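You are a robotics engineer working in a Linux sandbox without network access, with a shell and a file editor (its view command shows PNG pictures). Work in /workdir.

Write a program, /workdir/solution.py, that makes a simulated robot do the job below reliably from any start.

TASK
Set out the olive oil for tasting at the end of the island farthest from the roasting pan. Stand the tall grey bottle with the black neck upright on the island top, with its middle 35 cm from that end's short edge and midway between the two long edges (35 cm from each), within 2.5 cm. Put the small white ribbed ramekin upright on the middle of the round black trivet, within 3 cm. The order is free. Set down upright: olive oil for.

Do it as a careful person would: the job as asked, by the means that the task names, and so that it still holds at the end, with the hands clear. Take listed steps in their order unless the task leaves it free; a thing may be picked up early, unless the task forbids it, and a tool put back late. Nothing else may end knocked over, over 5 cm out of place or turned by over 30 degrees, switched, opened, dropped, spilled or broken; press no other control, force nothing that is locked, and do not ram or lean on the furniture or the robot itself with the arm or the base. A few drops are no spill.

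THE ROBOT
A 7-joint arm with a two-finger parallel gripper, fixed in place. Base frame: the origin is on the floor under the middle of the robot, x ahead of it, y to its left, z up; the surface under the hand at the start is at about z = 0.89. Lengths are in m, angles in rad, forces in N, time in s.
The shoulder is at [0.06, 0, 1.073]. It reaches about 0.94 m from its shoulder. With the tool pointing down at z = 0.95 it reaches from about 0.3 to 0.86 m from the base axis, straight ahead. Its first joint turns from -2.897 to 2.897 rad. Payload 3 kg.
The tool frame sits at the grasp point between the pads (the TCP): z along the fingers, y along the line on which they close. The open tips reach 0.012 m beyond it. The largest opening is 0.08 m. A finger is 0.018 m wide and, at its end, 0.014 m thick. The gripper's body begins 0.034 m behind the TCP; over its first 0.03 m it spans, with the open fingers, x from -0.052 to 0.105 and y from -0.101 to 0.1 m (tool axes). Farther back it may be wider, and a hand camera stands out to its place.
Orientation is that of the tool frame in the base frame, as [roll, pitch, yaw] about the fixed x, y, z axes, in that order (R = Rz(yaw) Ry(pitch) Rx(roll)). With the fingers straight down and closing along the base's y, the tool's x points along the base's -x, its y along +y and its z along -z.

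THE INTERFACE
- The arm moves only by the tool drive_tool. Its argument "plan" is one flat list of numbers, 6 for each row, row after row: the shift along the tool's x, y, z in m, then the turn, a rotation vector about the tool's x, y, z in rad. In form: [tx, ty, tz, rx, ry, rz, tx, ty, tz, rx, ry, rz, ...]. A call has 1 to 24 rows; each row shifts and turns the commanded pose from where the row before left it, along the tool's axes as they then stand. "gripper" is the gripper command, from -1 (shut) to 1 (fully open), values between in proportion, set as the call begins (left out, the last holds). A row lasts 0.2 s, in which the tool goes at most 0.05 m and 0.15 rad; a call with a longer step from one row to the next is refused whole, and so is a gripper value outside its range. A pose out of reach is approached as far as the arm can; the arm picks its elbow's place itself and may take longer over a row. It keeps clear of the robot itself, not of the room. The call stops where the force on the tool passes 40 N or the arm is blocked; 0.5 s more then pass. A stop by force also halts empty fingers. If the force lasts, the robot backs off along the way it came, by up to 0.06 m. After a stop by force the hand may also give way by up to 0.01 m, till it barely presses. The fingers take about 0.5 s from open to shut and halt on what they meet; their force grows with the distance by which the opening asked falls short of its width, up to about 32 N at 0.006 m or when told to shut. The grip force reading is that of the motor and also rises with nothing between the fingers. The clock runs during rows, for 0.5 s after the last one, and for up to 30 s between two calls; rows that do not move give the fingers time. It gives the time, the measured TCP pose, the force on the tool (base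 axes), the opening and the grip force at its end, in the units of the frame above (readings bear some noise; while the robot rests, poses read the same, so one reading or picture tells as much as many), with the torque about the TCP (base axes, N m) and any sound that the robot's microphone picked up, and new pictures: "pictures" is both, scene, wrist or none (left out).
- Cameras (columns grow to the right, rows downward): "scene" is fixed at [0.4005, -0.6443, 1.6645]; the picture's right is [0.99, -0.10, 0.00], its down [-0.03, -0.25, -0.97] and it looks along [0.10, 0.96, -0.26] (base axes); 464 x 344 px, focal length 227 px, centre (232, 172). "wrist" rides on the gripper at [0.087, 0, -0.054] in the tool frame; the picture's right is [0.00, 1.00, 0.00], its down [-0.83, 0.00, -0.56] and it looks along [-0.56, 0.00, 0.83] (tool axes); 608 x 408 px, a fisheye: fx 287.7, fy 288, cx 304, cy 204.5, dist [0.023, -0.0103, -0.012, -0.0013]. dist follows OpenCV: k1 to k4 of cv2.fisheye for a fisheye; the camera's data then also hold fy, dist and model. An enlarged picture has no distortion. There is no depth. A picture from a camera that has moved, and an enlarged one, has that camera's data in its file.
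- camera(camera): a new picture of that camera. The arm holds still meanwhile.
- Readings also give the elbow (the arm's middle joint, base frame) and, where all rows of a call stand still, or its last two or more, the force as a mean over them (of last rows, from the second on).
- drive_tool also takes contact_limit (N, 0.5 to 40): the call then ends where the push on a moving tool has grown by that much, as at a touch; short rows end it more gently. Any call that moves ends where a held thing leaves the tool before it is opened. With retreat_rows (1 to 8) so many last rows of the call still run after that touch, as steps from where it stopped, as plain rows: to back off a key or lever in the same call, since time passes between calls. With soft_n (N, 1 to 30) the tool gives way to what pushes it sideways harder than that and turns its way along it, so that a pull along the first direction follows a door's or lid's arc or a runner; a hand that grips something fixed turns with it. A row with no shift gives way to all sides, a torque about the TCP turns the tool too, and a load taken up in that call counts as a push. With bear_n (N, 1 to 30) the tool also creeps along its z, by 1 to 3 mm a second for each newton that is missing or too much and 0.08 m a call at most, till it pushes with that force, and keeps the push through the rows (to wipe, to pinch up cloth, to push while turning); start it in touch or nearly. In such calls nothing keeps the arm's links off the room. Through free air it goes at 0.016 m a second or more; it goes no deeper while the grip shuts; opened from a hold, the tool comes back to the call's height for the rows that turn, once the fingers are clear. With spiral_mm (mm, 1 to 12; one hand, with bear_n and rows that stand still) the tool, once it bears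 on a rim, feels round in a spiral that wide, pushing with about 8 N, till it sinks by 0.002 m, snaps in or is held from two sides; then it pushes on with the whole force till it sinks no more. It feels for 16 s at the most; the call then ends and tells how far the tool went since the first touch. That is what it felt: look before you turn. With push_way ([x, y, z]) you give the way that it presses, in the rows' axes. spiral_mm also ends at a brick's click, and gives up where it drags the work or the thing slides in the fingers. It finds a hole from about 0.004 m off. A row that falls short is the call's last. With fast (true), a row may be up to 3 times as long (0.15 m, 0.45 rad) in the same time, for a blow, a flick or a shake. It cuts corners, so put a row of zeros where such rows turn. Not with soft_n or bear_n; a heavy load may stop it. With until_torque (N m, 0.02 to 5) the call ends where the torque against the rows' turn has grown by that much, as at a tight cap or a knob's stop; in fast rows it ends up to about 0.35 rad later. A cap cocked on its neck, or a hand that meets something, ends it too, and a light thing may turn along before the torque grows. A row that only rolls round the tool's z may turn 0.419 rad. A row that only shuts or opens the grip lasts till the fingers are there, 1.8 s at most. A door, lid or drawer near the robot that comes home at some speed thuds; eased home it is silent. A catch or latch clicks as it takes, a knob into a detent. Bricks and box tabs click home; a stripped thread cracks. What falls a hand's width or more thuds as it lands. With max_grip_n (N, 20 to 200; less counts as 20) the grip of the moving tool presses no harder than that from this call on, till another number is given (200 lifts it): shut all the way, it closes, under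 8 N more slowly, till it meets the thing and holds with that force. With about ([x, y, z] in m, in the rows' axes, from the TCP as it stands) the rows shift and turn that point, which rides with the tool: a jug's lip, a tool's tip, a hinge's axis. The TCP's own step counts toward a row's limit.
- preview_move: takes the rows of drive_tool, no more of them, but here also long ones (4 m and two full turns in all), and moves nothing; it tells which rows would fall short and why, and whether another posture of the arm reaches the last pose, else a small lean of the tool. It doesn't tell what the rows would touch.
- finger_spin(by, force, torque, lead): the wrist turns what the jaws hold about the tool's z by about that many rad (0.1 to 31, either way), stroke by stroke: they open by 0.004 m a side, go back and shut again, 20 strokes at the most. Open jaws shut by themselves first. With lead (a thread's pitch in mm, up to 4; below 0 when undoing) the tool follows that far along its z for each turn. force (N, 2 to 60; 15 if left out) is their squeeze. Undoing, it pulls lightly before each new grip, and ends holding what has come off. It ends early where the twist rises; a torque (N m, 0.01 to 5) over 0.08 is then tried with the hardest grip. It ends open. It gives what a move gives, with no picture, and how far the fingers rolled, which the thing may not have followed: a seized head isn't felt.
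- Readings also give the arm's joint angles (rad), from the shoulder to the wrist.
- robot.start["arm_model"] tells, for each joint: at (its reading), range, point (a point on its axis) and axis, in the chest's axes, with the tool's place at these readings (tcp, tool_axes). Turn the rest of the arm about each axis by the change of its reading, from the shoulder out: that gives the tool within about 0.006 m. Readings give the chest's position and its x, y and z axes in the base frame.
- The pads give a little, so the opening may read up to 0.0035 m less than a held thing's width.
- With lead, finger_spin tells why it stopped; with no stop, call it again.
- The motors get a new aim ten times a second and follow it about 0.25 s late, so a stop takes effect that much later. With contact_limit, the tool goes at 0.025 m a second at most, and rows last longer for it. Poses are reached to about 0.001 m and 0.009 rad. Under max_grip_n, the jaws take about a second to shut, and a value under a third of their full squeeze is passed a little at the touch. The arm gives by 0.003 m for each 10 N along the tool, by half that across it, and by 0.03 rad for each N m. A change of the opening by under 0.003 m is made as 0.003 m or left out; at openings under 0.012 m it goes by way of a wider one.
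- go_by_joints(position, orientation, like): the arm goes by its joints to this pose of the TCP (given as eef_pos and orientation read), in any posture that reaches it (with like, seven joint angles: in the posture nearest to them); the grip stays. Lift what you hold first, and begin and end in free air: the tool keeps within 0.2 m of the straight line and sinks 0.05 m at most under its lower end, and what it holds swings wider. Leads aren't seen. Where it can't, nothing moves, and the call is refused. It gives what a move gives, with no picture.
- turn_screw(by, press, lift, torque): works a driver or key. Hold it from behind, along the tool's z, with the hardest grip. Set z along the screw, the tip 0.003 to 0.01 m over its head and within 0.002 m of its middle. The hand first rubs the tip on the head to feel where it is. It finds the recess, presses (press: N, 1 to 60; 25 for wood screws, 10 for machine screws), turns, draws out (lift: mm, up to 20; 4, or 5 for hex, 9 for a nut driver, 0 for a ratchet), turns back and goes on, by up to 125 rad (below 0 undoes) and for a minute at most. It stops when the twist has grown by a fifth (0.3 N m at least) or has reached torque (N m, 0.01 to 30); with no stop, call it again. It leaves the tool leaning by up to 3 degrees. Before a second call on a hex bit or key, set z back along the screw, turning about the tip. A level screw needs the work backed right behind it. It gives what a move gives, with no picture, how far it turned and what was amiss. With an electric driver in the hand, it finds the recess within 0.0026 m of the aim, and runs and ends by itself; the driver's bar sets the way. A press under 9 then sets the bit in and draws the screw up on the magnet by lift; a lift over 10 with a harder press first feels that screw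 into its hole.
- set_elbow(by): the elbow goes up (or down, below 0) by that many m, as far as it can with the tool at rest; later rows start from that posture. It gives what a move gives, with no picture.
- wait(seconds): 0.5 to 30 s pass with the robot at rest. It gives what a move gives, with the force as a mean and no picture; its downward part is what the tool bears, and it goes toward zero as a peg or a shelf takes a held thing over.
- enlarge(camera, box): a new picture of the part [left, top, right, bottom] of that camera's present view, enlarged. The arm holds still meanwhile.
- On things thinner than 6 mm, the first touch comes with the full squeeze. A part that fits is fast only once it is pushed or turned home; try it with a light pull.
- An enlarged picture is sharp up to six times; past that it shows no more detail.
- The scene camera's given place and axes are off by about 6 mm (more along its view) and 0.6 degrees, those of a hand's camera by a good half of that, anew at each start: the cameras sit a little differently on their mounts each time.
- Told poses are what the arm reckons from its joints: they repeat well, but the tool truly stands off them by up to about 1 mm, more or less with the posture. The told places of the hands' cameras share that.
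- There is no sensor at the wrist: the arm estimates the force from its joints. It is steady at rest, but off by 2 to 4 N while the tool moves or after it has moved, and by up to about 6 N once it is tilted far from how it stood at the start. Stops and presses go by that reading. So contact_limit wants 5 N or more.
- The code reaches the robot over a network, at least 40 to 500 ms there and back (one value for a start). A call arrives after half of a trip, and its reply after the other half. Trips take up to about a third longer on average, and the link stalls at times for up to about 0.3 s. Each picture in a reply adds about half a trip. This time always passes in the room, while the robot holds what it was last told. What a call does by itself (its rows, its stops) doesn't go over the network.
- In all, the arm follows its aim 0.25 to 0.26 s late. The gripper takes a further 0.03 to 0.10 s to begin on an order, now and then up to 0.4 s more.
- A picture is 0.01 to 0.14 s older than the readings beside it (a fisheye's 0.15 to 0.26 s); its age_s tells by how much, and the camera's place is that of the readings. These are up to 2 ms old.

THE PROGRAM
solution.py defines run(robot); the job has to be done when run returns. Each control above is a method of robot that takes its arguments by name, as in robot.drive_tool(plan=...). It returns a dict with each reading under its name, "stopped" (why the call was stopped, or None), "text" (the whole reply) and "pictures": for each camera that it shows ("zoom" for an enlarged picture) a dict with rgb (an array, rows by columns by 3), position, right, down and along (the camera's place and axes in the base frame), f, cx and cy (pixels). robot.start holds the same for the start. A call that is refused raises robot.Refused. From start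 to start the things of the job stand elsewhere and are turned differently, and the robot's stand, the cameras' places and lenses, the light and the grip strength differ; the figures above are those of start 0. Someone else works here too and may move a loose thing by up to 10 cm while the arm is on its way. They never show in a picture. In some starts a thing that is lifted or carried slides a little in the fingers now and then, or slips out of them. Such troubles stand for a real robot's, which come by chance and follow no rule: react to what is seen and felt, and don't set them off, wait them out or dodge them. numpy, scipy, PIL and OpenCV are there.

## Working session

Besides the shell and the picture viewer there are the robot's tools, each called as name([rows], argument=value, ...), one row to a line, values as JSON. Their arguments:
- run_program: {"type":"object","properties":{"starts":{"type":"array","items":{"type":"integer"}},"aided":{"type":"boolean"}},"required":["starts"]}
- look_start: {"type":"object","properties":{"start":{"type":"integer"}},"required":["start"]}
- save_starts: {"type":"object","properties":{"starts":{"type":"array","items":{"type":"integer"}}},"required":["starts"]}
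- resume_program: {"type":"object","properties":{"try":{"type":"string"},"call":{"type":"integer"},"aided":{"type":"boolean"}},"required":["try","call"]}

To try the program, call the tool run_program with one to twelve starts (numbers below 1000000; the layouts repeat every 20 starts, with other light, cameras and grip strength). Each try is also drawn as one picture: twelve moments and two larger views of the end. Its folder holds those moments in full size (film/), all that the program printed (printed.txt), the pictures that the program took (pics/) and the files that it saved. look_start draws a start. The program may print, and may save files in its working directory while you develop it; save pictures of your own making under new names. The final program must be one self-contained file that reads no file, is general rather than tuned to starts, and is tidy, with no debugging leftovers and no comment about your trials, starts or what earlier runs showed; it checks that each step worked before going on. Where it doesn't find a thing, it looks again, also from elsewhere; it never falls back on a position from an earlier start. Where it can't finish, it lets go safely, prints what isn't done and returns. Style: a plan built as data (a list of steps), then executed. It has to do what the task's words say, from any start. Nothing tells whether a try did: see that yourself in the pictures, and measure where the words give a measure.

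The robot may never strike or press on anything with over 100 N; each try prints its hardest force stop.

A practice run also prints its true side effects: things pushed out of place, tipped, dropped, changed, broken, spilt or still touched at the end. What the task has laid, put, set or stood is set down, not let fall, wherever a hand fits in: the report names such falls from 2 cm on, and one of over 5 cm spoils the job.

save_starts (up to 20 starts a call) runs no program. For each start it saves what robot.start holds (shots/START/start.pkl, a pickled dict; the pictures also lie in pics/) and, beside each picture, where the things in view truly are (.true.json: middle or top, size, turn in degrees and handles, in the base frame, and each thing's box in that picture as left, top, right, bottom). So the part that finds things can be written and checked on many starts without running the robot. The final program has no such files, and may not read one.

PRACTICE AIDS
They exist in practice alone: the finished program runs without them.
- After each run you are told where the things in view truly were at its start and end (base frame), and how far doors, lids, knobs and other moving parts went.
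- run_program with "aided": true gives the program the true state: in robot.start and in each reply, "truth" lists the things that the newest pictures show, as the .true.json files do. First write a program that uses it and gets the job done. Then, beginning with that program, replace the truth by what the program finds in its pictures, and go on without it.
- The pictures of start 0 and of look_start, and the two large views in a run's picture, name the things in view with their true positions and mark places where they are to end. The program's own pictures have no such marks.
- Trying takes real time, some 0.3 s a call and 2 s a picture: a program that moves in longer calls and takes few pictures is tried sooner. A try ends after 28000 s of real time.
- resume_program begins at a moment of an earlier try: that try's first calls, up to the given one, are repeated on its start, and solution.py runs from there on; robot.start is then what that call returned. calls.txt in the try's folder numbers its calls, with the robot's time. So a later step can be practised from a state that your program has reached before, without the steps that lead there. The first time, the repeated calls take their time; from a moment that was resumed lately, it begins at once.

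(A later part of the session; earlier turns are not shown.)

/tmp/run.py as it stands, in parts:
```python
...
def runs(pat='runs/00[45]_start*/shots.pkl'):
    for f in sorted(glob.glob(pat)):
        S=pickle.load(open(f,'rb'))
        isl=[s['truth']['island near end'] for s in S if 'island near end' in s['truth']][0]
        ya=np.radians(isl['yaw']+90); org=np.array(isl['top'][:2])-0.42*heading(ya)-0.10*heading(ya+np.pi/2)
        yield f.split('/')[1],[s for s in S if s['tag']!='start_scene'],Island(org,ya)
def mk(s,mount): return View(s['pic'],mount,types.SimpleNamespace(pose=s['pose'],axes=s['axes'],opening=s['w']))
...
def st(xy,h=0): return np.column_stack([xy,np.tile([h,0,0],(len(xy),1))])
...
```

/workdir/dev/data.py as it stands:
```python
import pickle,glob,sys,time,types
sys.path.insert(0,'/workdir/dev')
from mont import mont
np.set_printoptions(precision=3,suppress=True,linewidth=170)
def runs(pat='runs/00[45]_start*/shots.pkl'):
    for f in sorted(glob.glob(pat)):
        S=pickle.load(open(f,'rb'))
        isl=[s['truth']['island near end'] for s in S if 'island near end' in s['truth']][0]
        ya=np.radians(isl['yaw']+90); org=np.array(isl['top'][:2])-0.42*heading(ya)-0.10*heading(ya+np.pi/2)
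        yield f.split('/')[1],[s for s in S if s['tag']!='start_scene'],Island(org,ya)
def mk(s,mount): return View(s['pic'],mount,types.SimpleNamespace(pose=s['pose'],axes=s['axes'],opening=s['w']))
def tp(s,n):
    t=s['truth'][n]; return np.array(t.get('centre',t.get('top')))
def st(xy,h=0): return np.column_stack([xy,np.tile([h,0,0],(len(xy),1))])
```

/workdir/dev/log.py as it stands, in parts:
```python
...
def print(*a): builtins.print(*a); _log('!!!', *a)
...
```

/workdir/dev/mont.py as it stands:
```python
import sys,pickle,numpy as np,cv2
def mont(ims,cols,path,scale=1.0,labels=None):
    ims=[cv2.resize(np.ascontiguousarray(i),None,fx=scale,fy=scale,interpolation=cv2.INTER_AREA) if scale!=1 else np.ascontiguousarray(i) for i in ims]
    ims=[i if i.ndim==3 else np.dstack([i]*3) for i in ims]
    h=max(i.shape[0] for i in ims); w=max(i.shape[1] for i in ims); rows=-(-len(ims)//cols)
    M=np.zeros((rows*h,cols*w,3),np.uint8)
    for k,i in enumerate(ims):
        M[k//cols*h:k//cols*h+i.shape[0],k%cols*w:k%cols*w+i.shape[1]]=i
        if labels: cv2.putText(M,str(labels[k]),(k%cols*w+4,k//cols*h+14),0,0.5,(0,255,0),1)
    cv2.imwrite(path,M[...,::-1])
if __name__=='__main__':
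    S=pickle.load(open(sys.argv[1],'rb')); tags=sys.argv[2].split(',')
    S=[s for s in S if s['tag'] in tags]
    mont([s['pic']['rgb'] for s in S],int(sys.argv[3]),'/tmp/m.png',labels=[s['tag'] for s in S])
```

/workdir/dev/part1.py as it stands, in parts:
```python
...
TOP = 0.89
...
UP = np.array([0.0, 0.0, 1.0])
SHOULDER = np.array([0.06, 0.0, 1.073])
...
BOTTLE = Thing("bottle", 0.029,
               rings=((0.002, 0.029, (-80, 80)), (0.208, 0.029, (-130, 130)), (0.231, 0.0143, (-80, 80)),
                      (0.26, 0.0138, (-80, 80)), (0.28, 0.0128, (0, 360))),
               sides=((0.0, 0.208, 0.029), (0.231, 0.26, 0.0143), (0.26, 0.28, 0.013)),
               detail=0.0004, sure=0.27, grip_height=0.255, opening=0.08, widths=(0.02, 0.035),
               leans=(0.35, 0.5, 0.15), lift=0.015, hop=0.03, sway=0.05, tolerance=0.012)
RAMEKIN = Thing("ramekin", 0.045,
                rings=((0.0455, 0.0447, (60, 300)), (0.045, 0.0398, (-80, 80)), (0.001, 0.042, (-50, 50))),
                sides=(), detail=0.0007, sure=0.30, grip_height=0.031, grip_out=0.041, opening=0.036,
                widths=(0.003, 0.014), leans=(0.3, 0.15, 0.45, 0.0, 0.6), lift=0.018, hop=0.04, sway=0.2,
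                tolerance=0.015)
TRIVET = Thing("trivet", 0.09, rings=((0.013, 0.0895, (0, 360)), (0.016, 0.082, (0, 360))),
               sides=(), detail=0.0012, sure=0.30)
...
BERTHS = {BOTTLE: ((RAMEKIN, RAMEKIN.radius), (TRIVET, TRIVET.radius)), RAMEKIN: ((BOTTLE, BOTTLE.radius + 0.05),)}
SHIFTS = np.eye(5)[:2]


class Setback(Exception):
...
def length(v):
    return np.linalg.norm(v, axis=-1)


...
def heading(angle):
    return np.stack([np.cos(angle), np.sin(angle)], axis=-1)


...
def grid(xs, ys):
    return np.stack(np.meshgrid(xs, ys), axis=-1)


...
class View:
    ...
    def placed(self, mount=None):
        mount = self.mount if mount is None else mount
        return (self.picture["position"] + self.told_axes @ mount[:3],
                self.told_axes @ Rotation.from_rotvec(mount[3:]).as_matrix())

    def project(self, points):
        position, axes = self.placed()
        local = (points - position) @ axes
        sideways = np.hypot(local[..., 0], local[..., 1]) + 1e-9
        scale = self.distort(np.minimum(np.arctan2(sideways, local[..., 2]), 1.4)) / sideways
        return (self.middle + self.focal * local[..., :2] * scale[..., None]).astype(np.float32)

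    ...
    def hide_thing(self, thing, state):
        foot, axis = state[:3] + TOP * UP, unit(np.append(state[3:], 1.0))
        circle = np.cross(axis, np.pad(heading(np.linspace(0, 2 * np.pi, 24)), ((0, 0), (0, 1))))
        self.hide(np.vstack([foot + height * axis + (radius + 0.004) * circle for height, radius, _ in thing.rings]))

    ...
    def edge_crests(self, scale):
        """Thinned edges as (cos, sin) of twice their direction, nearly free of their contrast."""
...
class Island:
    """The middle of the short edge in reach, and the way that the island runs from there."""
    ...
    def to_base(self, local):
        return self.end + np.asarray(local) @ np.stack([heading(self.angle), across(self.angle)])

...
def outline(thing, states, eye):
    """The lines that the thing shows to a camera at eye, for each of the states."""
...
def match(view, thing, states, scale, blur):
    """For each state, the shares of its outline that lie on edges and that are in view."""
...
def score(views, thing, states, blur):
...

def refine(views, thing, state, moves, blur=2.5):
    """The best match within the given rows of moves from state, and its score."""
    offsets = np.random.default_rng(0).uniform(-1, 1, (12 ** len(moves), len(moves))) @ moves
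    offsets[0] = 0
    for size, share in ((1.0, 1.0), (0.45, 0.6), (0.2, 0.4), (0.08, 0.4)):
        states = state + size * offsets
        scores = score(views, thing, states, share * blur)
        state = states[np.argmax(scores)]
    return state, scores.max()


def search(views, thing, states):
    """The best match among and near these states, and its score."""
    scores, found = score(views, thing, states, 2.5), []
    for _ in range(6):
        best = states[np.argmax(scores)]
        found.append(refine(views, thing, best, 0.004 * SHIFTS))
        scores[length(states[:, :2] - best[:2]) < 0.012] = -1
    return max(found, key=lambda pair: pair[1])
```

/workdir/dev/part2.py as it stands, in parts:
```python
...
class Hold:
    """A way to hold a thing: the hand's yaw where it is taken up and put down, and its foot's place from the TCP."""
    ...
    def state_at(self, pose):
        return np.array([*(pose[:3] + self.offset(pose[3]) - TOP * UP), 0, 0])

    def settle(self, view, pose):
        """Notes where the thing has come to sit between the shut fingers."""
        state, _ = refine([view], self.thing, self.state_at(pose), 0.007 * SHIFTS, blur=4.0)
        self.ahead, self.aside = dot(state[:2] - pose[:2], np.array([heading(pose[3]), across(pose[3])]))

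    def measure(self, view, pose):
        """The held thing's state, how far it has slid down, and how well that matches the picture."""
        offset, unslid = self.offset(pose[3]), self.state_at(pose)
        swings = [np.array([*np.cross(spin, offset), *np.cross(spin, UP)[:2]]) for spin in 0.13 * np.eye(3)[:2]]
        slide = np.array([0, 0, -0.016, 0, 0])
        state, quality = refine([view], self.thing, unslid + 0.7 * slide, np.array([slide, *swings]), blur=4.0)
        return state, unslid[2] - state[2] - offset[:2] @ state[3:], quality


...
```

```bash
cd /workdir && cat runs/006_start11/log.txt | cut -c1-210
```

```text
== find_island t 0.0 [0.05  0.439 1.181 0.    0.   ]
== find_things t 22.1 [0.223 0.493 1.36  4.39  0.452]
   #3 search trivet 5 [0.513 0.404 0.    0.    0.   ] q 0.36 true (array([0.513, 0.405]), None, 0.0)
   #3 search ramekin 5 [0.325 0.443 0.    0.    0.   ] q 0.50 true (array([0.324, 0.441]), 0, 0.0)
   #3 search bottle 5 [0.112 0.394 0.    0.    0.   ] q 0.35 true (array([0.11 , 0.394]), 0, 0.0)
   island Island(end=array([-0.049,  0.612]), angle=np.float64(-0.0012859113627632208)) goal [0.301 0.612]
== approach_b t 22.1 [0.223 0.493 1.36  4.39  0.452]
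   #4 search bottle 1 [0.111 0.393 0.    0.    0.   ] q 0.40 true (array([0.11 , 0.394]), 0, 0.0)
   #5 search bottle 1 [0.11  0.393 0.    0.    0.   ] q 0.42 true (array([0.11 , 0.394]), 0, 0.0)
   hold 0.35 0.0 [2.9  3.15] route 11
== grasp_b t 32.6 [0.111 0.394 1.2   4.349 0.349]
   #6 search bottle 1 [0.111 0.392 0.    0.    0.   ] q 0.42 true (array([0.11 , 0.394]), 0, 0.0)
== lift_b t 37.4 [0.111 0.393 1.145 4.339 0.353]
   #8 held [0.111 0.391 0.015 0.007 0.001] slide -0.001 q 0.54 w 0.0278 F [-2.0, 1.1, -6.0] true (array([0.11 , 0.393]), 1, 0.014)
== carry_b t 38.9 [0.111 0.392 1.16  4.34  0.349]
   #9 held [ 0.129  0.418  0.015  0.008 -0.004] slide 0.000 q 0.52 w 0.0278 F [-1.8, -0.1, -4.5] true (array([0.129, 0.419]), 1, 0.014)
   #10 held [ 0.148  0.438  0.016  0.001 -0.   ] slide -0.001 q 0.53 w 0.0278 F [-1.8, -1.9, -5.6] true (array([0.148, 0.44 ]), 0, 0.015)
   #11 held [ 0.166  0.462  0.014  0.01  -0.013] slide 0.001 q 0.52 w 0.0278 F [-2.0, -1.6, -5.1] true (array([0.167, 0.461]), 1, 0.014)
   #12 held [ 0.186  0.482  0.014  0.005 -0.   ] slide 0.000 q 0.50 w 0.0278 F [-2.3, 1.2, -4.8] true (array([0.186, 0.483]), 0, 0.014)
   #13 held [ 0.205  0.506  0.016  0.004 -0.01 ] slide -0.001 q 0.50 w 0.0278 F [-2.3, 0.5, -4.6] true (array([0.205, 0.505]), 0, 0.015)
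   #14 held [ 0.222  0.527  0.014  0.014 -0.01 ] slide 0.000 q 0.51 w 0.0278 F [-2.2, 0.4, -5.1] true (array([0.224, 0.526]), 1, 0.014)
   #15 held [ 0.243  0.548  0.015  0.004 -0.005] slide 0.000 q 0.53 w 0.0278 F [-2.3, -0.4, -6.2] true (array([0.243, 0.548]), 0, 0.015)
   #16 held [ 0.261  0.569  0.015  0.008 -0.004] slide -0.000 q 0.53 w 0.0278 F [-2.8, -0.3, -5.2] true (array([0.261, 0.57 ]), 0, 0.014)
   #17 held [ 0.28   0.591  0.015  0.007 -0.004] slide 0.000 q 0.53 w 0.0278 F [-2.8, -0.4, -6.1] true (array([0.281, 0.591]), 0, 0.015)
   #18 held [ 0.298  0.614  0.015  0.009 -0.008] slide 0.000 q 0.51 w 0.0278 F [0.0, 0.0, -6.0] true (array([0.299, 0.614]), 0, 0.015)
== set_down_b t 59.7 [0.299 0.612 1.16  4.35  0.352]
   #19 held [ 0.298  0.614  0.014  0.01  -0.01 ] slide 0.001 q 0.52 w 0.0278 F [0.0, 0.0, -6.0] true (array([0.299, 0.614]), 0, 0.015)
   move short [0.299 0.613 1.145 4.351 0.351] to [0.299 0.612 1.141 4.35  0.352] stopped in row 7: the force on the tool changed by as much as was asked; the commanded pose now lies on the row's line, as far al
   #20 held [ 0.299  0.614 -0.     0.004 -0.008] slide 0.000 q 0.53 w 0.0278 F [-0.9, -0.1, -3.2] true (array([0.299, 0.614]), 0, 0.0)
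== release_b t 62.3 [0.299 0.613 1.145 4.351 0.351]
   #21 search bottle 1 [0.299 0.613 0.    0.    0.   ] q 0.41 true (array([0.298, 0.614]), 0, 0.0)
== confirm_b t 65.5 [0.3   0.612 1.206 4.351 0.351]
== approach_r t 65.5 [0.3   0.612 1.206 4.351 0.351]
   #22 search ramekin 1 [0.322 0.441 0.    0.    0.   ] q 0.39 true (array([0.324, 0.441]), 0, 0.0)
   #23 search ramekin 1 [0.324 0.441 0.    0.    0.   ] q 0.34 true (array([0.324, 0.441]), 0, 0.0)
   #24 search ramekin 1 [0.332 0.469 0.    0.    0.   ] q 0.34 true (array([0.343, 0.496]), 0, 0.0)
!!! approach ramekin: it has been moved
== approach_r t 73.6 [0.359 0.42  0.976 4.183 0.298]
   #25 search ramekin 1 [0.344 0.502 0.    0.    0.   ] q 0.30 true (array([0.346, 0.504]), 0, 0.0)
!!! approach ramekin: it has been moved
== approach_r t 75.9 [0.367 0.449 1.031 4.198 0.297]
   #26 search ramekin 1 [0.345 0.502 0.    0.    0.   ] q 0.40 true (array([0.346, 0.504]), 0, 0.0)
   #27 search ramekin 1 [0.345 0.504 0.    0.    0.   ] q 0.34 true (array([0.346, 0.504]), 0, 0.0)
   #28 search ramekin 1 [0.346 0.503 0.    0.    0.   ] q 0.36 true (array([0.346, 0.504]), 0, 0.0)
   hold 0.3 -0.041 [3.15 3.15] route 7
== grasp_r t 84.0 [0.381 0.484 0.976 4.209 0.298]
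   #29 search ramekin 1 [0.346 0.503 0.    0.    0.   ] q 0.48 true (array([0.346, 0.504]), 0, 0.0)
== lift_r t 88.5 [0.381 0.483 0.921 4.209 0.298]
   #31 held [ 0.348  0.502  0.031 -0.054  0.033] slide -0.001 q 0.57 w 0.0067 F [-1.5, 0.9, -0.7] true (array([0.347, 0.502]), 3, 0.026)
== carry_r t 91.1 [0.382 0.483 0.953 4.209 0.298]
   #32 held [ 0.358  0.486  0.031 -0.054  0.034] slide -0.001 q 0.55 w 0.0067 F [-2.4, 0.7, 0.6] true (array([0.357, 0.486]), 3, 0.027)
   #33 held [ 0.372  0.47   0.031 -0.045  0.037] slide -0.002 q 0.56 w 0.0067 F [-2.1, 2.5, -0.4] true (array([0.371, 0.471]), 3, 0.027)
   #34 held [ 0.409  0.454  0.03  -0.058  0.031] slide -0.001 q 0.52 w 0.0067 F [-1.4, -0.5, -0.3] true (array([0.407, 0.455]), 3, 0.026)
   #35 held [ 0.442  0.436  0.03  -0.046  0.05 ] slide -0.002 q 0.49 w 0.0067 F [-2.3, 1.5, -0.3] true (array([0.441, 0.437]), 3, 0.026)
   #36 held [ 0.479  0.42   0.032 -0.053  0.034] slide -0.002 q 0.52 w 0.0067 F [-2.3, 1.7, 0.5] true (array([0.477, 0.42 ]), 3, 0.027)
   #37 held [ 0.515  0.403  0.031 -0.054  0.042] slide -0.001 q 0.55 w 0.0067 F [-1.1, 2.0, -0.8] true (array([0.513, 0.404]), 4, 0.025)
== set_down_r t 104.6 [0.54  0.374 0.953 3.879 0.297]
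   #38 held [ 0.515  0.403  0.031 -0.056  0.042] slide -0.002 q 0.55 w 0.0067 F [-1.1, 2.0, -0.8] true (array([0.513, 0.404]), 4, 0.025)
   move short [0.54  0.374 0.943 3.879 0.298] to [0.54  0.374 0.917 3.879 0.297] stopped in row 6: the force on the tool changed by as much as was asked; the commanded pose now lies on the row's line, as far al
   #39 held [ 0.515  0.403  0.021 -0.038  0.033] slide -0.002 q 0.55 w 0.0067 F [-0.9, 0.6, 1.2] true (array([0.514, 0.404]), 3, 0.017)
== release_r t 106.9 [0.54  0.374 0.943 3.879 0.298]
   #40 search ramekin 1 [0.513 0.404 0.018 0.    0.   ] q 0.35 true (array([0.513, 0.404]), 0, 0.018)
== confirm_r t 109.6 [0.539 0.374 1.003 3.879 0.298]
== review t 109.6 [0.539 0.374 1.003 3.879 0.298]
== find_things t 109.6 [0.539 0.374 1.003 3.879 0.298]
   #43 search trivet 3 [0.512 0.404 0.    0.    0.   ] q 0.37 true (array([0.513, 0.405]), None, 0.0)
   #43 search ramekin 3 [0.512 0.406 0.018 0.    0.   ] q 0.43 true (array([0.513, 0.404]), 0, 0.018)
   #43 search bottle 3 [0.297 0.613 0.    0.    0.   ] q 0.37 true (array([0.298, 0.614]), 0, 0.0)
   island Island(end=array([-0.049,  0.612]), angle=np.float64(-0.0012859113627632208)) goal [0.301 0.612]
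!!! Done: the bottle at its place on the island.
!!! Done: the ramekin on the middle of the trivet.
```

View /workdir/runs/006_start10/film.png

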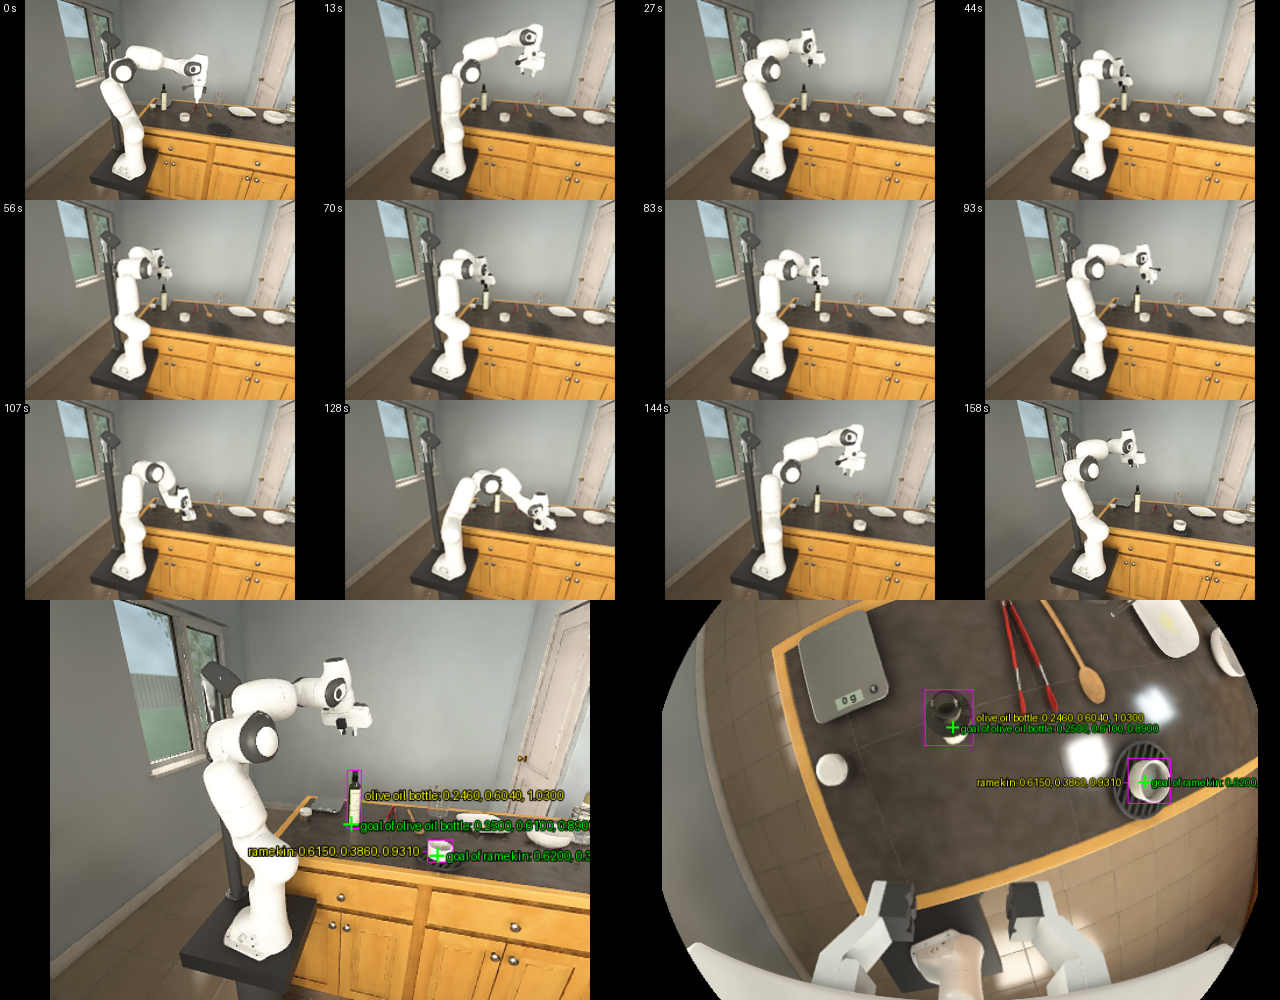

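```bash
cd /workdir && cat >> dev/data.py <<'EOF'
def shots(run): return pickle.load(open(f'runs/{run}/shots.pkl','rb'))
def draw(v,th,state,im,col=(0,255,0)):
    for line in outline(th,state[None],v.placed()[0]):
        p=v.project(line)[0]
        for q in p: cv2.circle(im,(int(round(q[0]*2+0.5)),int(round(q[1]*2+0.5))),1,col,-1)
def big(s): return cv2.resize(s['pic']['rgb'],None,fx=2,fy=2,interpolation=cv2.INTER_CUBIC)
EOF
cat > /tmp/t.py <<'EOF'
S=shots('006_start10'); ims=[]
for k in (23,24,9,10):
    s=S[k]; v=mk(s,s['mount']); h=Hold(BOTTLE,*s['hold'][1:])
    state,sl,q=h.measure(v,s['pose'])
    im=big(s); im=(255*(im/255.)**0.6).astype(np.uint8); draw(v,BOTTLE,state,im)
    u=h.state_at(s['pose'])
    print(k,state,sl,q,'unslid',u,refine([v],BOTTLE,u,np.array([[0,0,.001,0,0]]),blur=4.)[1])
    ims.append(im[250:,400:820])
mont(ims,4,'/tmp/m.png')
S=shots('006_start11'); ims=[]
for k in (23,25,27,40):
    s=S[k]; v=mk(s,s['mount']); t=s['truth']['ramekin']
    state,q=refine([v],RAMEKIN,np.array([*t['centre'][:2],t['foot_top_z'][0]-TOP,0,0]),0.005*SHIFTS)
    im=big(s); draw(v,RAMEKIN,state,im,(255,0,0)); c=(2*v.project(state[:3]+(TOP+.03)*UP)).astype(int)
    x,y=np.clip(c-210,0,[1216-420,816-420]); ims.append(im[y:y+420,x:x+420]); print(k,q)
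    sc=int(np.clip(round(RAMEKIN.detail*v.focal[0]/length(state[:3]+(TOP+.03)*UP-v.placed()[0])),1,4))
    e=cv2.resize(np.clip(255*length(v.edge_crests(sc))*v.clear,0,255).astype(np.uint8),None,fx=2,fy=2,interpolation=cv2.INTER_NEAREST); ims.append(e[y:y+420,x:x+420])
mont(ims,4,'/tmp/m2.png')
EOF
cat dev/part1.py dev/part2.py dev/data.py /tmp/t.py > /tmp/run.py && python /tmp/run.py
```

```text
23 [0.249 0.611 0.014 0.001 0.008] 0.0009285318052116317 0.4419035 unslid [0.249 0.613 0.014 0.    0.   ] 0.43310267
24 [ 0.25   0.603  0.014 -0.005  0.037] 0.0009023042041263733 0.42606017 unslid [0.249 0.613 0.014 0.    0.   ] 0.4236925
9 [0.11  0.616 0.002 0.007 0.019] 0.0172274723777297 0.45259658 unslid [0.112 0.62  0.019 0.    0.   ] 0.19260016
10 [0.105 0.612 0.003 0.028 0.034] 0.016250498663096104 0.4520021 unslid [0.112 0.62  0.019 0.    0.   ] 0.19800158
23 0.3443314
25 0.30287302
27 0.34088302
40 0.35146314
```

View /tmp/m.png

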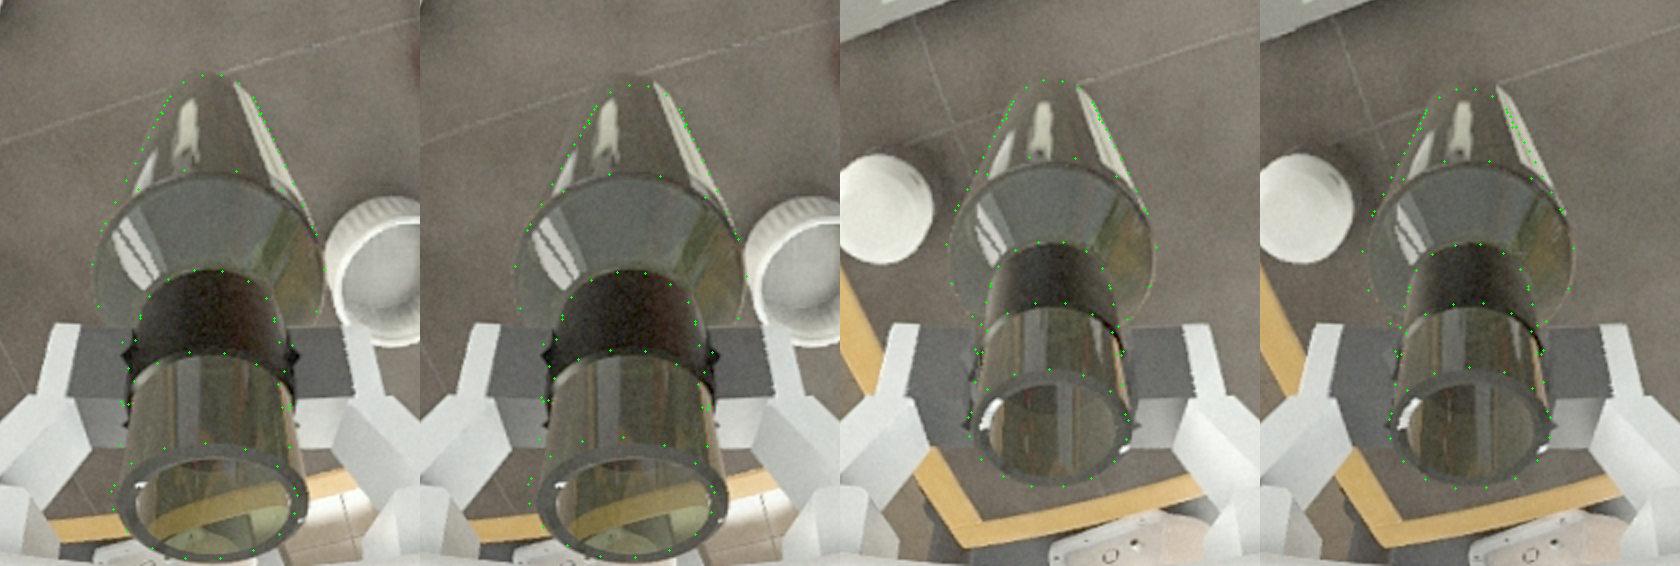

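View /tmp/m2.png

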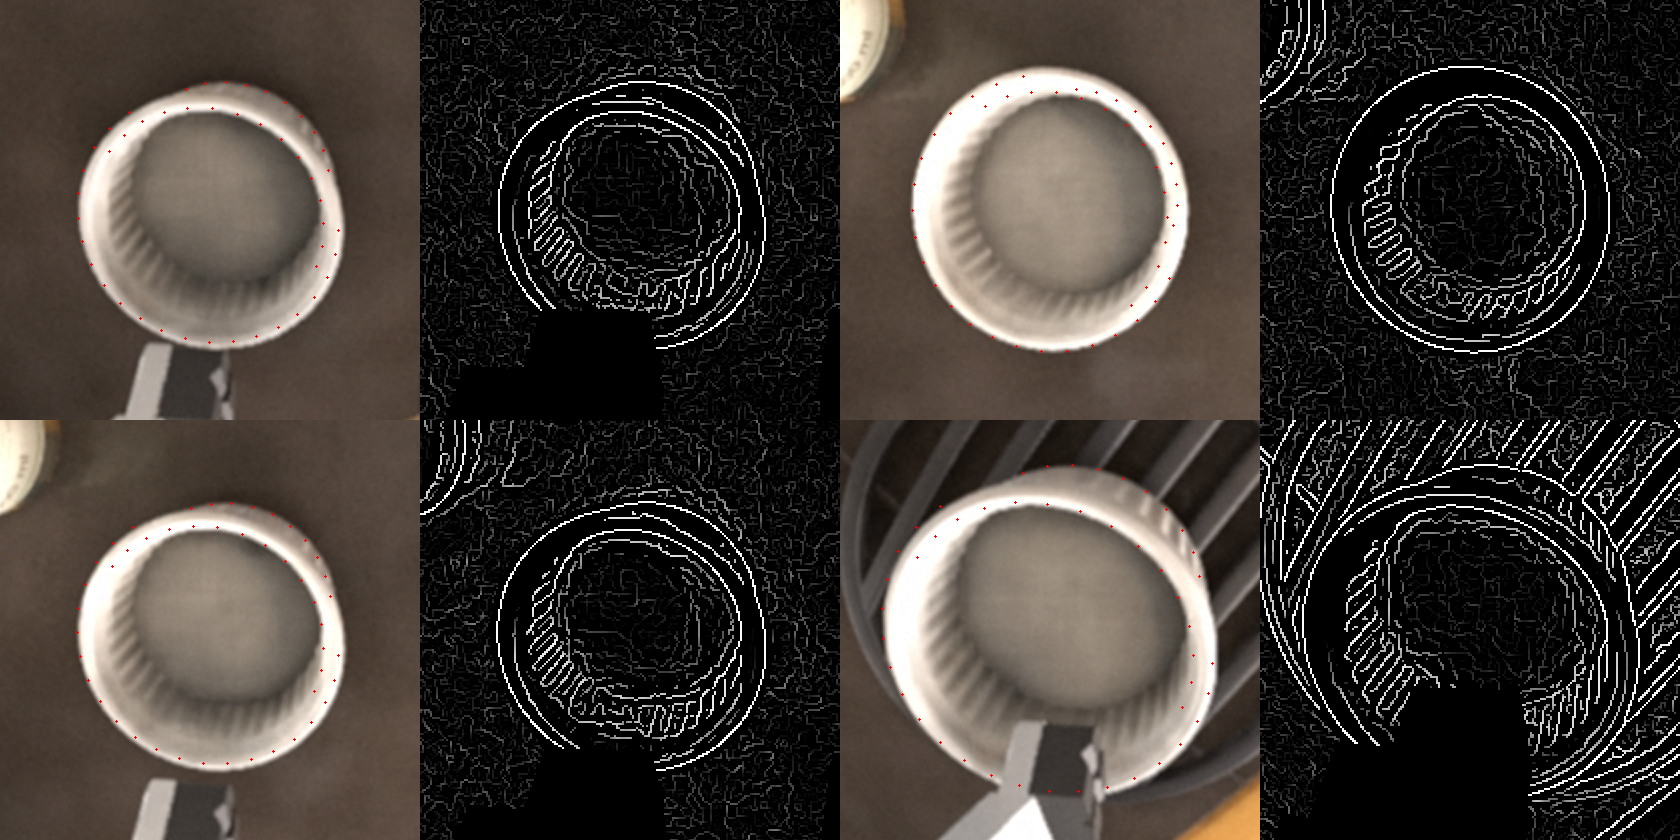

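```bash
cd /workdir && cat >> dev/data.py <<'EOF'
from dataclasses import replace
NAMES={'bottle':'olive oil bottle','ramekin':'ramekin','trivet':'trivet'}
def all_shots(pats=('00[6-9]','01*')):
    M=pickle.load(open('/tmp/mounts.pkl','rb'))
    for name,S,isl in runs():
        for k,s in enumerate(S):
            s['mount']=M[name][0]; s['held']={'b':'bottle','r':'ramekin'}.get(s['tag'][0]) if s['tag'][2:] in('grip','lift','carry','down') else None
            yield name,k,s
    for pat in pats:
      for f in sorted(glob.glob(f'runs/{pat}_start*/shots.pkl')):
        S=pickle.load(open(f,'rb')); m=S[-1]['mount']
        for k,s in enumerate(S):
            s['mount']=m; s['held']=s['hold'][0] if s['w']<0.0345 and s['hold'] else None
            yield f.split('/')[1],k,s
def true_state(s,name):
    t=s['truth'].get(NAMES[name])
    if t is None: return None
    if name=='trivet': return np.array([*t.get('top',t.get('centre'))[:2],0,0,0])
    if t['tilt']>1: return None
    return np.array([*t['centre'][:2],t['centre'][2]-TOP-(0.14 if name=='bottle' else 0.023),0,0])
EOF
cat > /tmp/t.py <<'EOF'
D=[]
for name,k,s in all_shots():
    if s['held'] or s['tag'].startswith('start'): continue
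    tr=true_state(s,'ramekin')
    if tr is None: continue
    v=mk(s,s['mount'])
    if match(v,RAMEKIN,tr[None],1,2.5)[1,0]<0.6: continue
    d=length(tr[:3]+(TOP+.03)*UP-v.placed()[0])
    if d>0.3 and k%3: continue
    a,q=refine([v],RAMEKIN,tr,0.005*SHIFTS)
    if q<0.2: continue
    v.rgb=None
    D.append((v,tr,d))
print(len(D))
dist=np.array([d for _,_,d in D])
def ev(th,blur=2.5):
    R=[refine([v],th,tr,0.004*SHIFTS,blur) for v,tr,d in D]
    q=np.array([r[1] for r in R]); e=np.array([length(r[0][:2]-d[1][:2]) for r,d in zip(R,D)])
    return q,e
def show(tag,th,blur=2.5):
    q,e=ev(th,blur)
    print(tag,' | '.join(f'{lo}: n{m.sum()} min {q[m].min():.2f} med {np.median(q[m]):.2f} e {1000*e[m].mean():.1f}' for lo,hi in((0,.13),(.13,.2),(.2,.3),(.3,2)) for m in [(dist>=lo)&(dist<hi)]),flush=True)
show('now',RAMEKIN)
def th(p): return replace(RAMEKIN,rings=((p[0],p[1],(60,300)),(p[2],p[3],(-80,80)),(p[4],p[5],(-50,50))))
p=np.array([0.0455,0.0447,0.045,0.0398,0.001,0.042])
def obj(p):
    q,_=ev(th(p)); return q.mean()+0.5*np.percentile(q,10)
best=obj(p)
for step in (0.0008,0.0004):
    for rep in range(2):
        for i in (1,3,5,0,2,4):
            for sg in (1,-1):
                while True:
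                    c=p.copy(); c[i]+=sg*step*(2 if i%2==0 else 1); o=obj(c)
                    if o<=best+0.001: break
                    p,best=c,o
    print(np.round(p*1000,1),best,flush=True)
show('fit',th(p)); show('fit blur 3.2',th(p),3.2)
EOF
cat dev/part1.py dev/part2.py dev/data.py /tmp/t.py > /tmp/run.py && time python /tmp/run.py
```

```text
130
now 0: n17 min 0.34 med 0.50 e 2.1 | 0.13: n41 min 0.30 med 0.42 e 1.7 | 0.2: n29 min 0.34 med 0.40 e 2.1 | 0.3: n43 min 0.28 med 0.53 e 2.3
[45.5 45.5 45.  39.8  1.  42.8] 0.7198939
[45.5 45.9 45.  39.8  1.  42.8] 0.7357328
fit 0: n17 min 0.38 med 0.55 e 2.2 | 0.13: n41 min 0.31 med 0.47 e 2.1 | 0.2: n29 min 0.38 med 0.50 e 2.3 | 0.3: n43 min 0.26 med 0.60 e 2.4
fit blur 3.2 0: n17 min 0.47 med 0.59 e 2.3 | 0.13: n41 min 0.37 med 0.53 e 2.1 | 0.2: n29 min 0.46 med 0.56 e 2.3 | 0.3: n43 min 0.30 med 0.66 e 2.3
real	0m52.363s
user	0m48.223s
sys	0m3.846s
```

```bash
cd /workdir && sed -i 's/rings=((0.0455, 0.0447, (60, 300)), (0.045, 0.0398, (-80, 80)), (0.001, 0.042, (-50, 50)))/rings=((0.0455, 0.0458, (60, 300)), (0.045, 0.0398, (-80, 80)), (0.001, 0.0428, (-50, 50)))/' dev/part1.py && cat > /tmp/t.py <<'EOF'
D=[]
for name,k,s in all_shots():
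    if s['tag'].startswith('start'): continue
    tr=true_state(s,'bottle')
    if tr is None: continue
    v=mk(s,s['mount'])
    if match(v,BOTTLE,tr[None],1,2.5)[1,0]<0.6: continue
    d=length(tr[:3]+(TOP+.255)*UP-v.placed()[0])
    if (s['held'] and k%3) or (d>0.25 and k%2): continue
    a,q=refine([v],BOTTLE,tr,0.005*SHIFTS)
    if q<0.2: continue
    v.rgb=None
    D.append((v,tr,d))
print(len(D))
dist=np.array([d for _,_,d in D])
def ev(th,blur=2.5):
    R=[refine([v],th,tr,0.004*SHIFTS,blur) for v,tr,d in D]
    q=np.array([r[1] for r in R]); e=np.array([length(r[0][:2]-d[1][:2]) for r,d in zip(R,D)])
    return q,e
def show(tag,th,blur=2.5):
    q,e=ev(th,blur)
    print(tag,' | '.join(f'{lo}: n{m.sum()} min {q[m].min():.2f} med {np.median(q[m]):.2f} e {1000*e[m].mean():.1f}' for lo,hi in((0,.12),(.12,.25),(.25,2)) for m in [(dist>=lo)&(dist<hi)]),flush=True)
show('now',BOTTLE)
def th(p): return replace(BOTTLE,rings=((p[0],p[1],(-80,80)),(p[2],p[3],(-130,130)),(p[4],p[5],(-80,80)),(p[6],p[7],(-80,80)),(p[8],p[9],(0,360))),
   sides=((0,p[2],p[10]),(p[4],p[6],p[11]),(p[6],p[8],p[12])))
p=np.array([.002,.029,.208,.029,.231,.0143,.26,.0138,.28,.0128,.029,.0143,.013])
def obj(p):
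    q,_=ev(th(p)); return q.mean()+0.5*np.percentile(q,10)
best=obj(p)
for step in (0.0004,0.0002):
    for rep in range(1):
        for i in (9,7,5,3,10,11,12,1,8,6,4,2,0):
            for sg in (1,-1):
                while True:
                    c=p.copy(); c[i]+=sg*step*(3 if i in(0,2,4,6,8) else 1); o=obj(c)
                    if o<=best+0.001: break
                    p,best=c,o
    print(np.round(p*1000,1),best,flush=True)
show('fit',th(p)); show('fit blur 3.2',th(p),3.2)
EOF
cat dev/part1.py dev/part2.py dev/data.py /tmp/t.py > /tmp/run.py && time python /tmp/run.py
```

```text
149
now 0: n61 min 0.26 med 0.38 e 1.8 | 0.12: n66 min 0.33 med 0.41 e 1.5 | 0.25: n22 min 0.28 med 0.38 e 2.4
[  2.   29.  209.2  29.  231.   14.7 260.   13.8 280.   13.2  29.   14.3  13. ] 0.57877123
[  2.   29.2 209.2  29.  231.   14.7 260.   13.8 280.   13.2  29.2  14.3  13. ] 0.5820187
fit 0: n61 min 0.26 med 0.39 e 1.9 | 0.12: n66 min 0.32 med 0.43 e 1.6 | 0.25: n22 min 0.27 med 0.37 e 2.3
fit blur 3.2 0: n61 min 0.31 med 0.46 e 1.9 | 0.12: n66 min 0.39 med 0.50 e 1.7 | 0.25: n22 min 0.31 med 0.43 e 2.3
real	2m6.489s
user	1m59.361s
sys	0m4.723s
```

```bash
cd /workdir && python - <<'EOF'
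s=open('dev/part1.py').read()
s=s.replace('''(0.208, 0.029, (-130, 130)), (0.231, 0.0143, (-80, 80)),
                      (0.26, 0.0138, (-80, 80)), (0.28, 0.0128, (0, 360))),''','''(0.209, 0.029, (-130, 130)), (0.231, 0.0147, (-80, 80)),
                      (0.26, 0.0138, (-80, 80)), (0.28, 0.0132, (0, 360))),''').replace("sides=((0.0, 0.208, 0.029)","sides=((0.0, 0.209, 0.029)")
s=s.replace('''def refine(views, thing, state, moves, blur=2.5):
    """The best match within the given rows of moves from state, and its score."""''','''def refine(views, thing, state, moves, blur=BLUR):
    """The best match within the given rows of moves from state, and its score."""''')
s=s.replace("score(views, thing, states, 2.5), []","score(views, thing, states, BLUR), []")
s=s.replace('''SHIFTS = np.eye(5)[:2]
''','''SHIFTS = np.eye(5)[:2]
BLUR = 3.2
''')
open('dev/part1.py','w').write(s)
EOF
cat > /tmp/t.py <<'EOF'
NEARBY=grid(*[np.arange(-0.115,0.116,0.005)]*2).reshape(-1,2); FAR=NEARBY[length(NEARBY)>0.03]
TH={'bottle':BOTTLE,'ramekin':RAMEKIN,'trivet':TRIVET}
R=[]; rng=np.random.default_rng(0)
for name,k,s in all_shots():
    tag=s['tag']
    if tag.startswith('start'): continue
    target={'b':'bottle','r':'ramekin'}.get(tag[0] if tag[1]=='_' else tag[-1] if tag[-2]=='_' else '')
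    if not target: continue
    if s['held'] and k%2: continue
    v=mk(s,s['mount'])
    for n in [target]+[n for n in TH if n!=target]:
        tr=true_state(s,n); th=TH[n]
        if n==target:
            if not s['held'] and tr is not None:
                for blur in (2.5,3.2,4.0):
                    BLUR=blur; refine.__defaults__=(blur,)
                    R.append((n,'target',blur,refine([v],th,tr,0.005*SHIFTS)[1],search([v],th,st(tr[:2]+FAR,tr[2]))[1],name,k))
            t=s['truth'][NAMES[n]]; v.hide_thing(th,np.array([*t['centre'][:2],t['foot_top_z'][0]-TOP,0,0]))
        elif tr is not None and match(v,th,tr[None],1,2.5)[1,0]>0.45:
            for _ in range(10):
                off=tr.copy(); off[:2]+=rng.uniform(.03,.1)*heading(rng.uniform(0,7))
                if match(v,th,off[None],1,2.5)[1,0]>0.45: break
            for blur in (2.5,3.2,4.0):
                R.append((n,'other',blur,refine([v],th,tr,0.005*SHIFTS,blur)[1],refine([v],th,off,0.005*SHIFTS,blur)[1],name,k))
for n in TH:
    for kind in('target','other'):
        for blur in (2.5,3.2,4.0):
            r=np.array([x[3:5] for x in R if x[:3]==(n,kind,blur)])
            if len(r): print(n,kind,blur,len(r),'true 0/2/10/50',np.percentile(r[:,0],[0,2,10,50]),'false 50/90/98/100',np.percentile(r[:,1],[50,90,98,100]))
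EOF
cat dev/part1.py dev/part2.py dev/data.py /tmp/t.py > /tmp/run.py && time python /tmp/run.py
```

```text
bottle target 2.5 84 true 0/2/10/50 [0.323 0.34  0.375 0.423] false 50/90/98/100 [0.171 0.225 0.245 0.271]
bottle target 3.2 84 true 0/2/10/50 [0.39  0.398 0.44  0.495] false 50/90/98/100 [0.202 0.268 0.285 0.304]
bottle target 4.0 84 true 0/2/10/50 [0.451 0.458 0.502 0.56 ] false 50/90/98/100 [0.233 0.313 0.325 0.337]
bottle other 2.5 3 true 0/2/10/50 [0.381 0.381 0.383 0.391] false 50/90/98/100 [0.032 0.087 0.098 0.101]
bottle other 3.2 3 true 0/2/10/50 [0.45  0.45  0.451 0.453] false 50/90/98/100 [0.057 0.097 0.105 0.107]
bottle other 4.0 3 true 0/2/10/50 [0.504 0.504 0.506 0.514] false 50/90/98/100 [0.067 0.103 0.11  0.112]
ramekin target 2.5 93 true 0/2/10/50 [0.03  0.284 0.393 0.496] false 50/90/98/100 [0.188 0.251 0.349 0.444]
ramekin target 3.2 93 true 0/2/10/50 [0.027 0.334 0.467 0.554] false 50/90/98/100 [0.218 0.29  0.403 0.533]
ramekin target 4.0 93 true 0/2/10/50 [0.021 0.387 0.53  0.616] false 50/90/98/100 [0.254 0.338 0.459 0.618]
ramekin other 2.5 114 true 0/2/10/50 [0.4   0.421 0.475 0.6  ] false 50/90/98/100 [0.042 0.122 0.176 0.295]
ramekin other 3.2 114 true 0/2/10/50 [0.462 0.487 0.534 0.652] false 50/90/98/100 [0.045 0.141 0.199 0.329]
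ramekin other 4.0 114 true 0/2/10/50 [0.527 0.559 0.602 0.713] false 50/90/98/100 [0.04  0.161 0.225 0.363]
trivet other 2.5 172 true 0/2/10/50 [0.221 0.275 0.32  0.382] false 50/90/98/100 [0.086 0.206 0.27  0.358]
trivet other 3.2 172 true 0/2/10/50 [0.296 0.33  0.365 0.445] false 50/90/98/100 [0.102 0.255 0.333 0.448]
trivet other 4.0 172 true 0/2/10/50 [0.359 0.394 0.425 0.505] false 50/90/98/100 [0.119 0.314 0.419 0.545]
real	1m20.367s
user	1m19.044s
sys	0m1.124s
```

```bash
cd /workdir && python - <<'EOF'
s=open('dev/part1.py').read()
s=s.replace("BLUR = 3.2","BLUR = 4.0")
a=s.index('def refine('); b=s.index('def search(')
s=s[:a]+'''def refine(views, thing, state, moves, tilt_cost=0.0):
    """The best match within the given rows of moves from state, and its score."""
    offsets = np.random.default_rng(0).uniform(-1, 1, (12 ** len(moves), len(moves))) @ moves
    offsets[0] = 0
    for size, share in ((1.0, 1.0), (0.45, 0.6), (0.2, 0.4), (0.08, 0.4)):
        states = state + size * offsets
        scores = score(views, thing, states, share * BLUR)
        best = np.argmax(scores - tilt_cost * length(states[:, 3:]))
        state = states[best]
    return state, scores[best]


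'''+s[b:]
open('dev/part1.py','w').write(s)
s=open('dev/part2.py').read()
s=s.replace("0.007 * SHIFTS, blur=4.0)","0.007 * SHIFTS)").replace("np.array([slide, *swings]), blur=4.0)","np.array([slide, *swings]), TILT_COST)")
open('dev/part2.py','w').write(s)
EOF
cat > /tmp/t.py <<'EOF'
from collections import defaultdict
G=defaultdict(list)
for name,k,s in all_shots(): G[name].append(s)
for name,S in G.items():
    sets=[[s for s in S if s['tag'] in('v1','v2','v3')]] if name<'006' else [[s for s in S if s['tag']=='find_island'][-3:],S[-3:]]
    for T in sets:
        V=[mk(s,s['mount']) for s in T]
        cand=grid(np.arange(-0.1,1.0,0.005),np.arange(0.0,1.0,0.005)).reshape(-1,2)
        isl=[s['truth']['island near end'] for s in S if 'island near end' in s['truth']][0]
        ya=np.radians(isl['yaw']+90); I=Island(np.array(isl['top'][:2])-0.42*heading(ya)-0.10*heading(ya+np.pi/2),ya)
        cand=I.to_base(grid(np.arange(0.02,1.2,0.005),np.arange(-0.33,0.331,0.005))).reshape(-1,2); cand=cand[length(cand-SHOULDER[:2])<1]
        out=[]
        for n,th in(('trivet',TRIVET),('ramekin',RAMEKIN),('bottle',BOTTLE)):
            tr=true_state(T[-1],n); d=length(cand-tr[:2])
            a,q=search(V,th,st(cand[d<0.04],tr[2])); b,q2=search(V,th,st(cand[d>0.04],0))
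            out.append(f'{n} e {1000*length(a[:2]-tr[:2]):.1f} {q:.2f}/{q2:.2f}')
        print(name,out,flush=True)
EOF
cat dev/part1.py dev/part2.py dev/data.py /tmp/t.py > /tmp/run.py && time python /tmp/run.py
```

```text
004_start2 ['trivet e 1.8 0.56/0.28', 'ramekin e 2.2 0.80/0.33', 'bottle e 2.6 0.35/0.15']
004_start9 ['trivet e 3.0 0.56/0.32', 'ramekin e 1.7 0.75/0.34', 'bottle e 2.9 0.52/0.15']
005_start0 ['trivet e 1.8 0.53/0.28', 'ramekin e 2.1 0.82/0.31', 'bottle e 1.5 0.51/0.14']
005_start1 ['trivet e 2.3 0.66/0.31', 'ramekin e 1.6 0.81/0.30', 'bottle e 0.7 0.51/0.15']
005_start12 ['trivet e 3.3 0.66/0.32', 'ramekin e 0.7 0.77/0.43', 'bottle e 1.9 0.47/0.18']
005_start15 ['trivet e 3.3 0.56/0.25', 'ramekin e 1.9 0.85/0.34', 'bottle e 2.0 0.58/0.16']
005_start16 ['trivet e 0.7 0.53/0.27', 'ramekin e 1.0 0.77/0.35', 'bottle e 1.5 0.44/0.18']
005_start19 ['trivet e 2.1 0.62/0.27', 'ramekin e 2.1 0.82/0.30', 'bottle e 2.1 0.51/0.16']
005_start3 ['trivet e 2.3 0.52/0.27', 'ramekin e 1.4 0.76/0.31', 'bottle e 3.0 0.45/0.24']
005_start5 ['trivet e 2.7 0.57/0.31', 'ramekin e 1.5 0.80/0.33', 'bottle e 3.3 0.56/0.15']
005_start6 ['trivet e 4.5 0.54/0.32', 'ramekin e 1.7 0.81/0.35', 'bottle e 1.4 0.48/0.24']
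005_start7 ['trivet e 2.4 0.54/0.26', 'ramekin e 0.2 0.72/0.28', 'bottle e 1.4 0.40/0.18']
006_start10 ['trivet e 4.1 0.58/0.31', 'ramekin e 2.1 0.82/0.29', 'bottle e 0.6 0.51/0.18']
006_start10 ['trivet e 4.2 0.57/0.28', 'ramekin e 4.4 0.77/0.33', 'bottle e 0.6 0.54/0.14']
006_start11 ['trivet e 1.1 0.49/0.29', 'ramekin e 0.5 0.77/0.36', 'bottle e 2.2 0.39/0.18']
006_start11 ['trivet e 1.9 0.49/0.27', 'ramekin e 0.7 0.70/0.38', 'bottle e 1.0 0.47/0.19']
real	0m43.861s
user	0m42.603s
sys	0m1.461s
```

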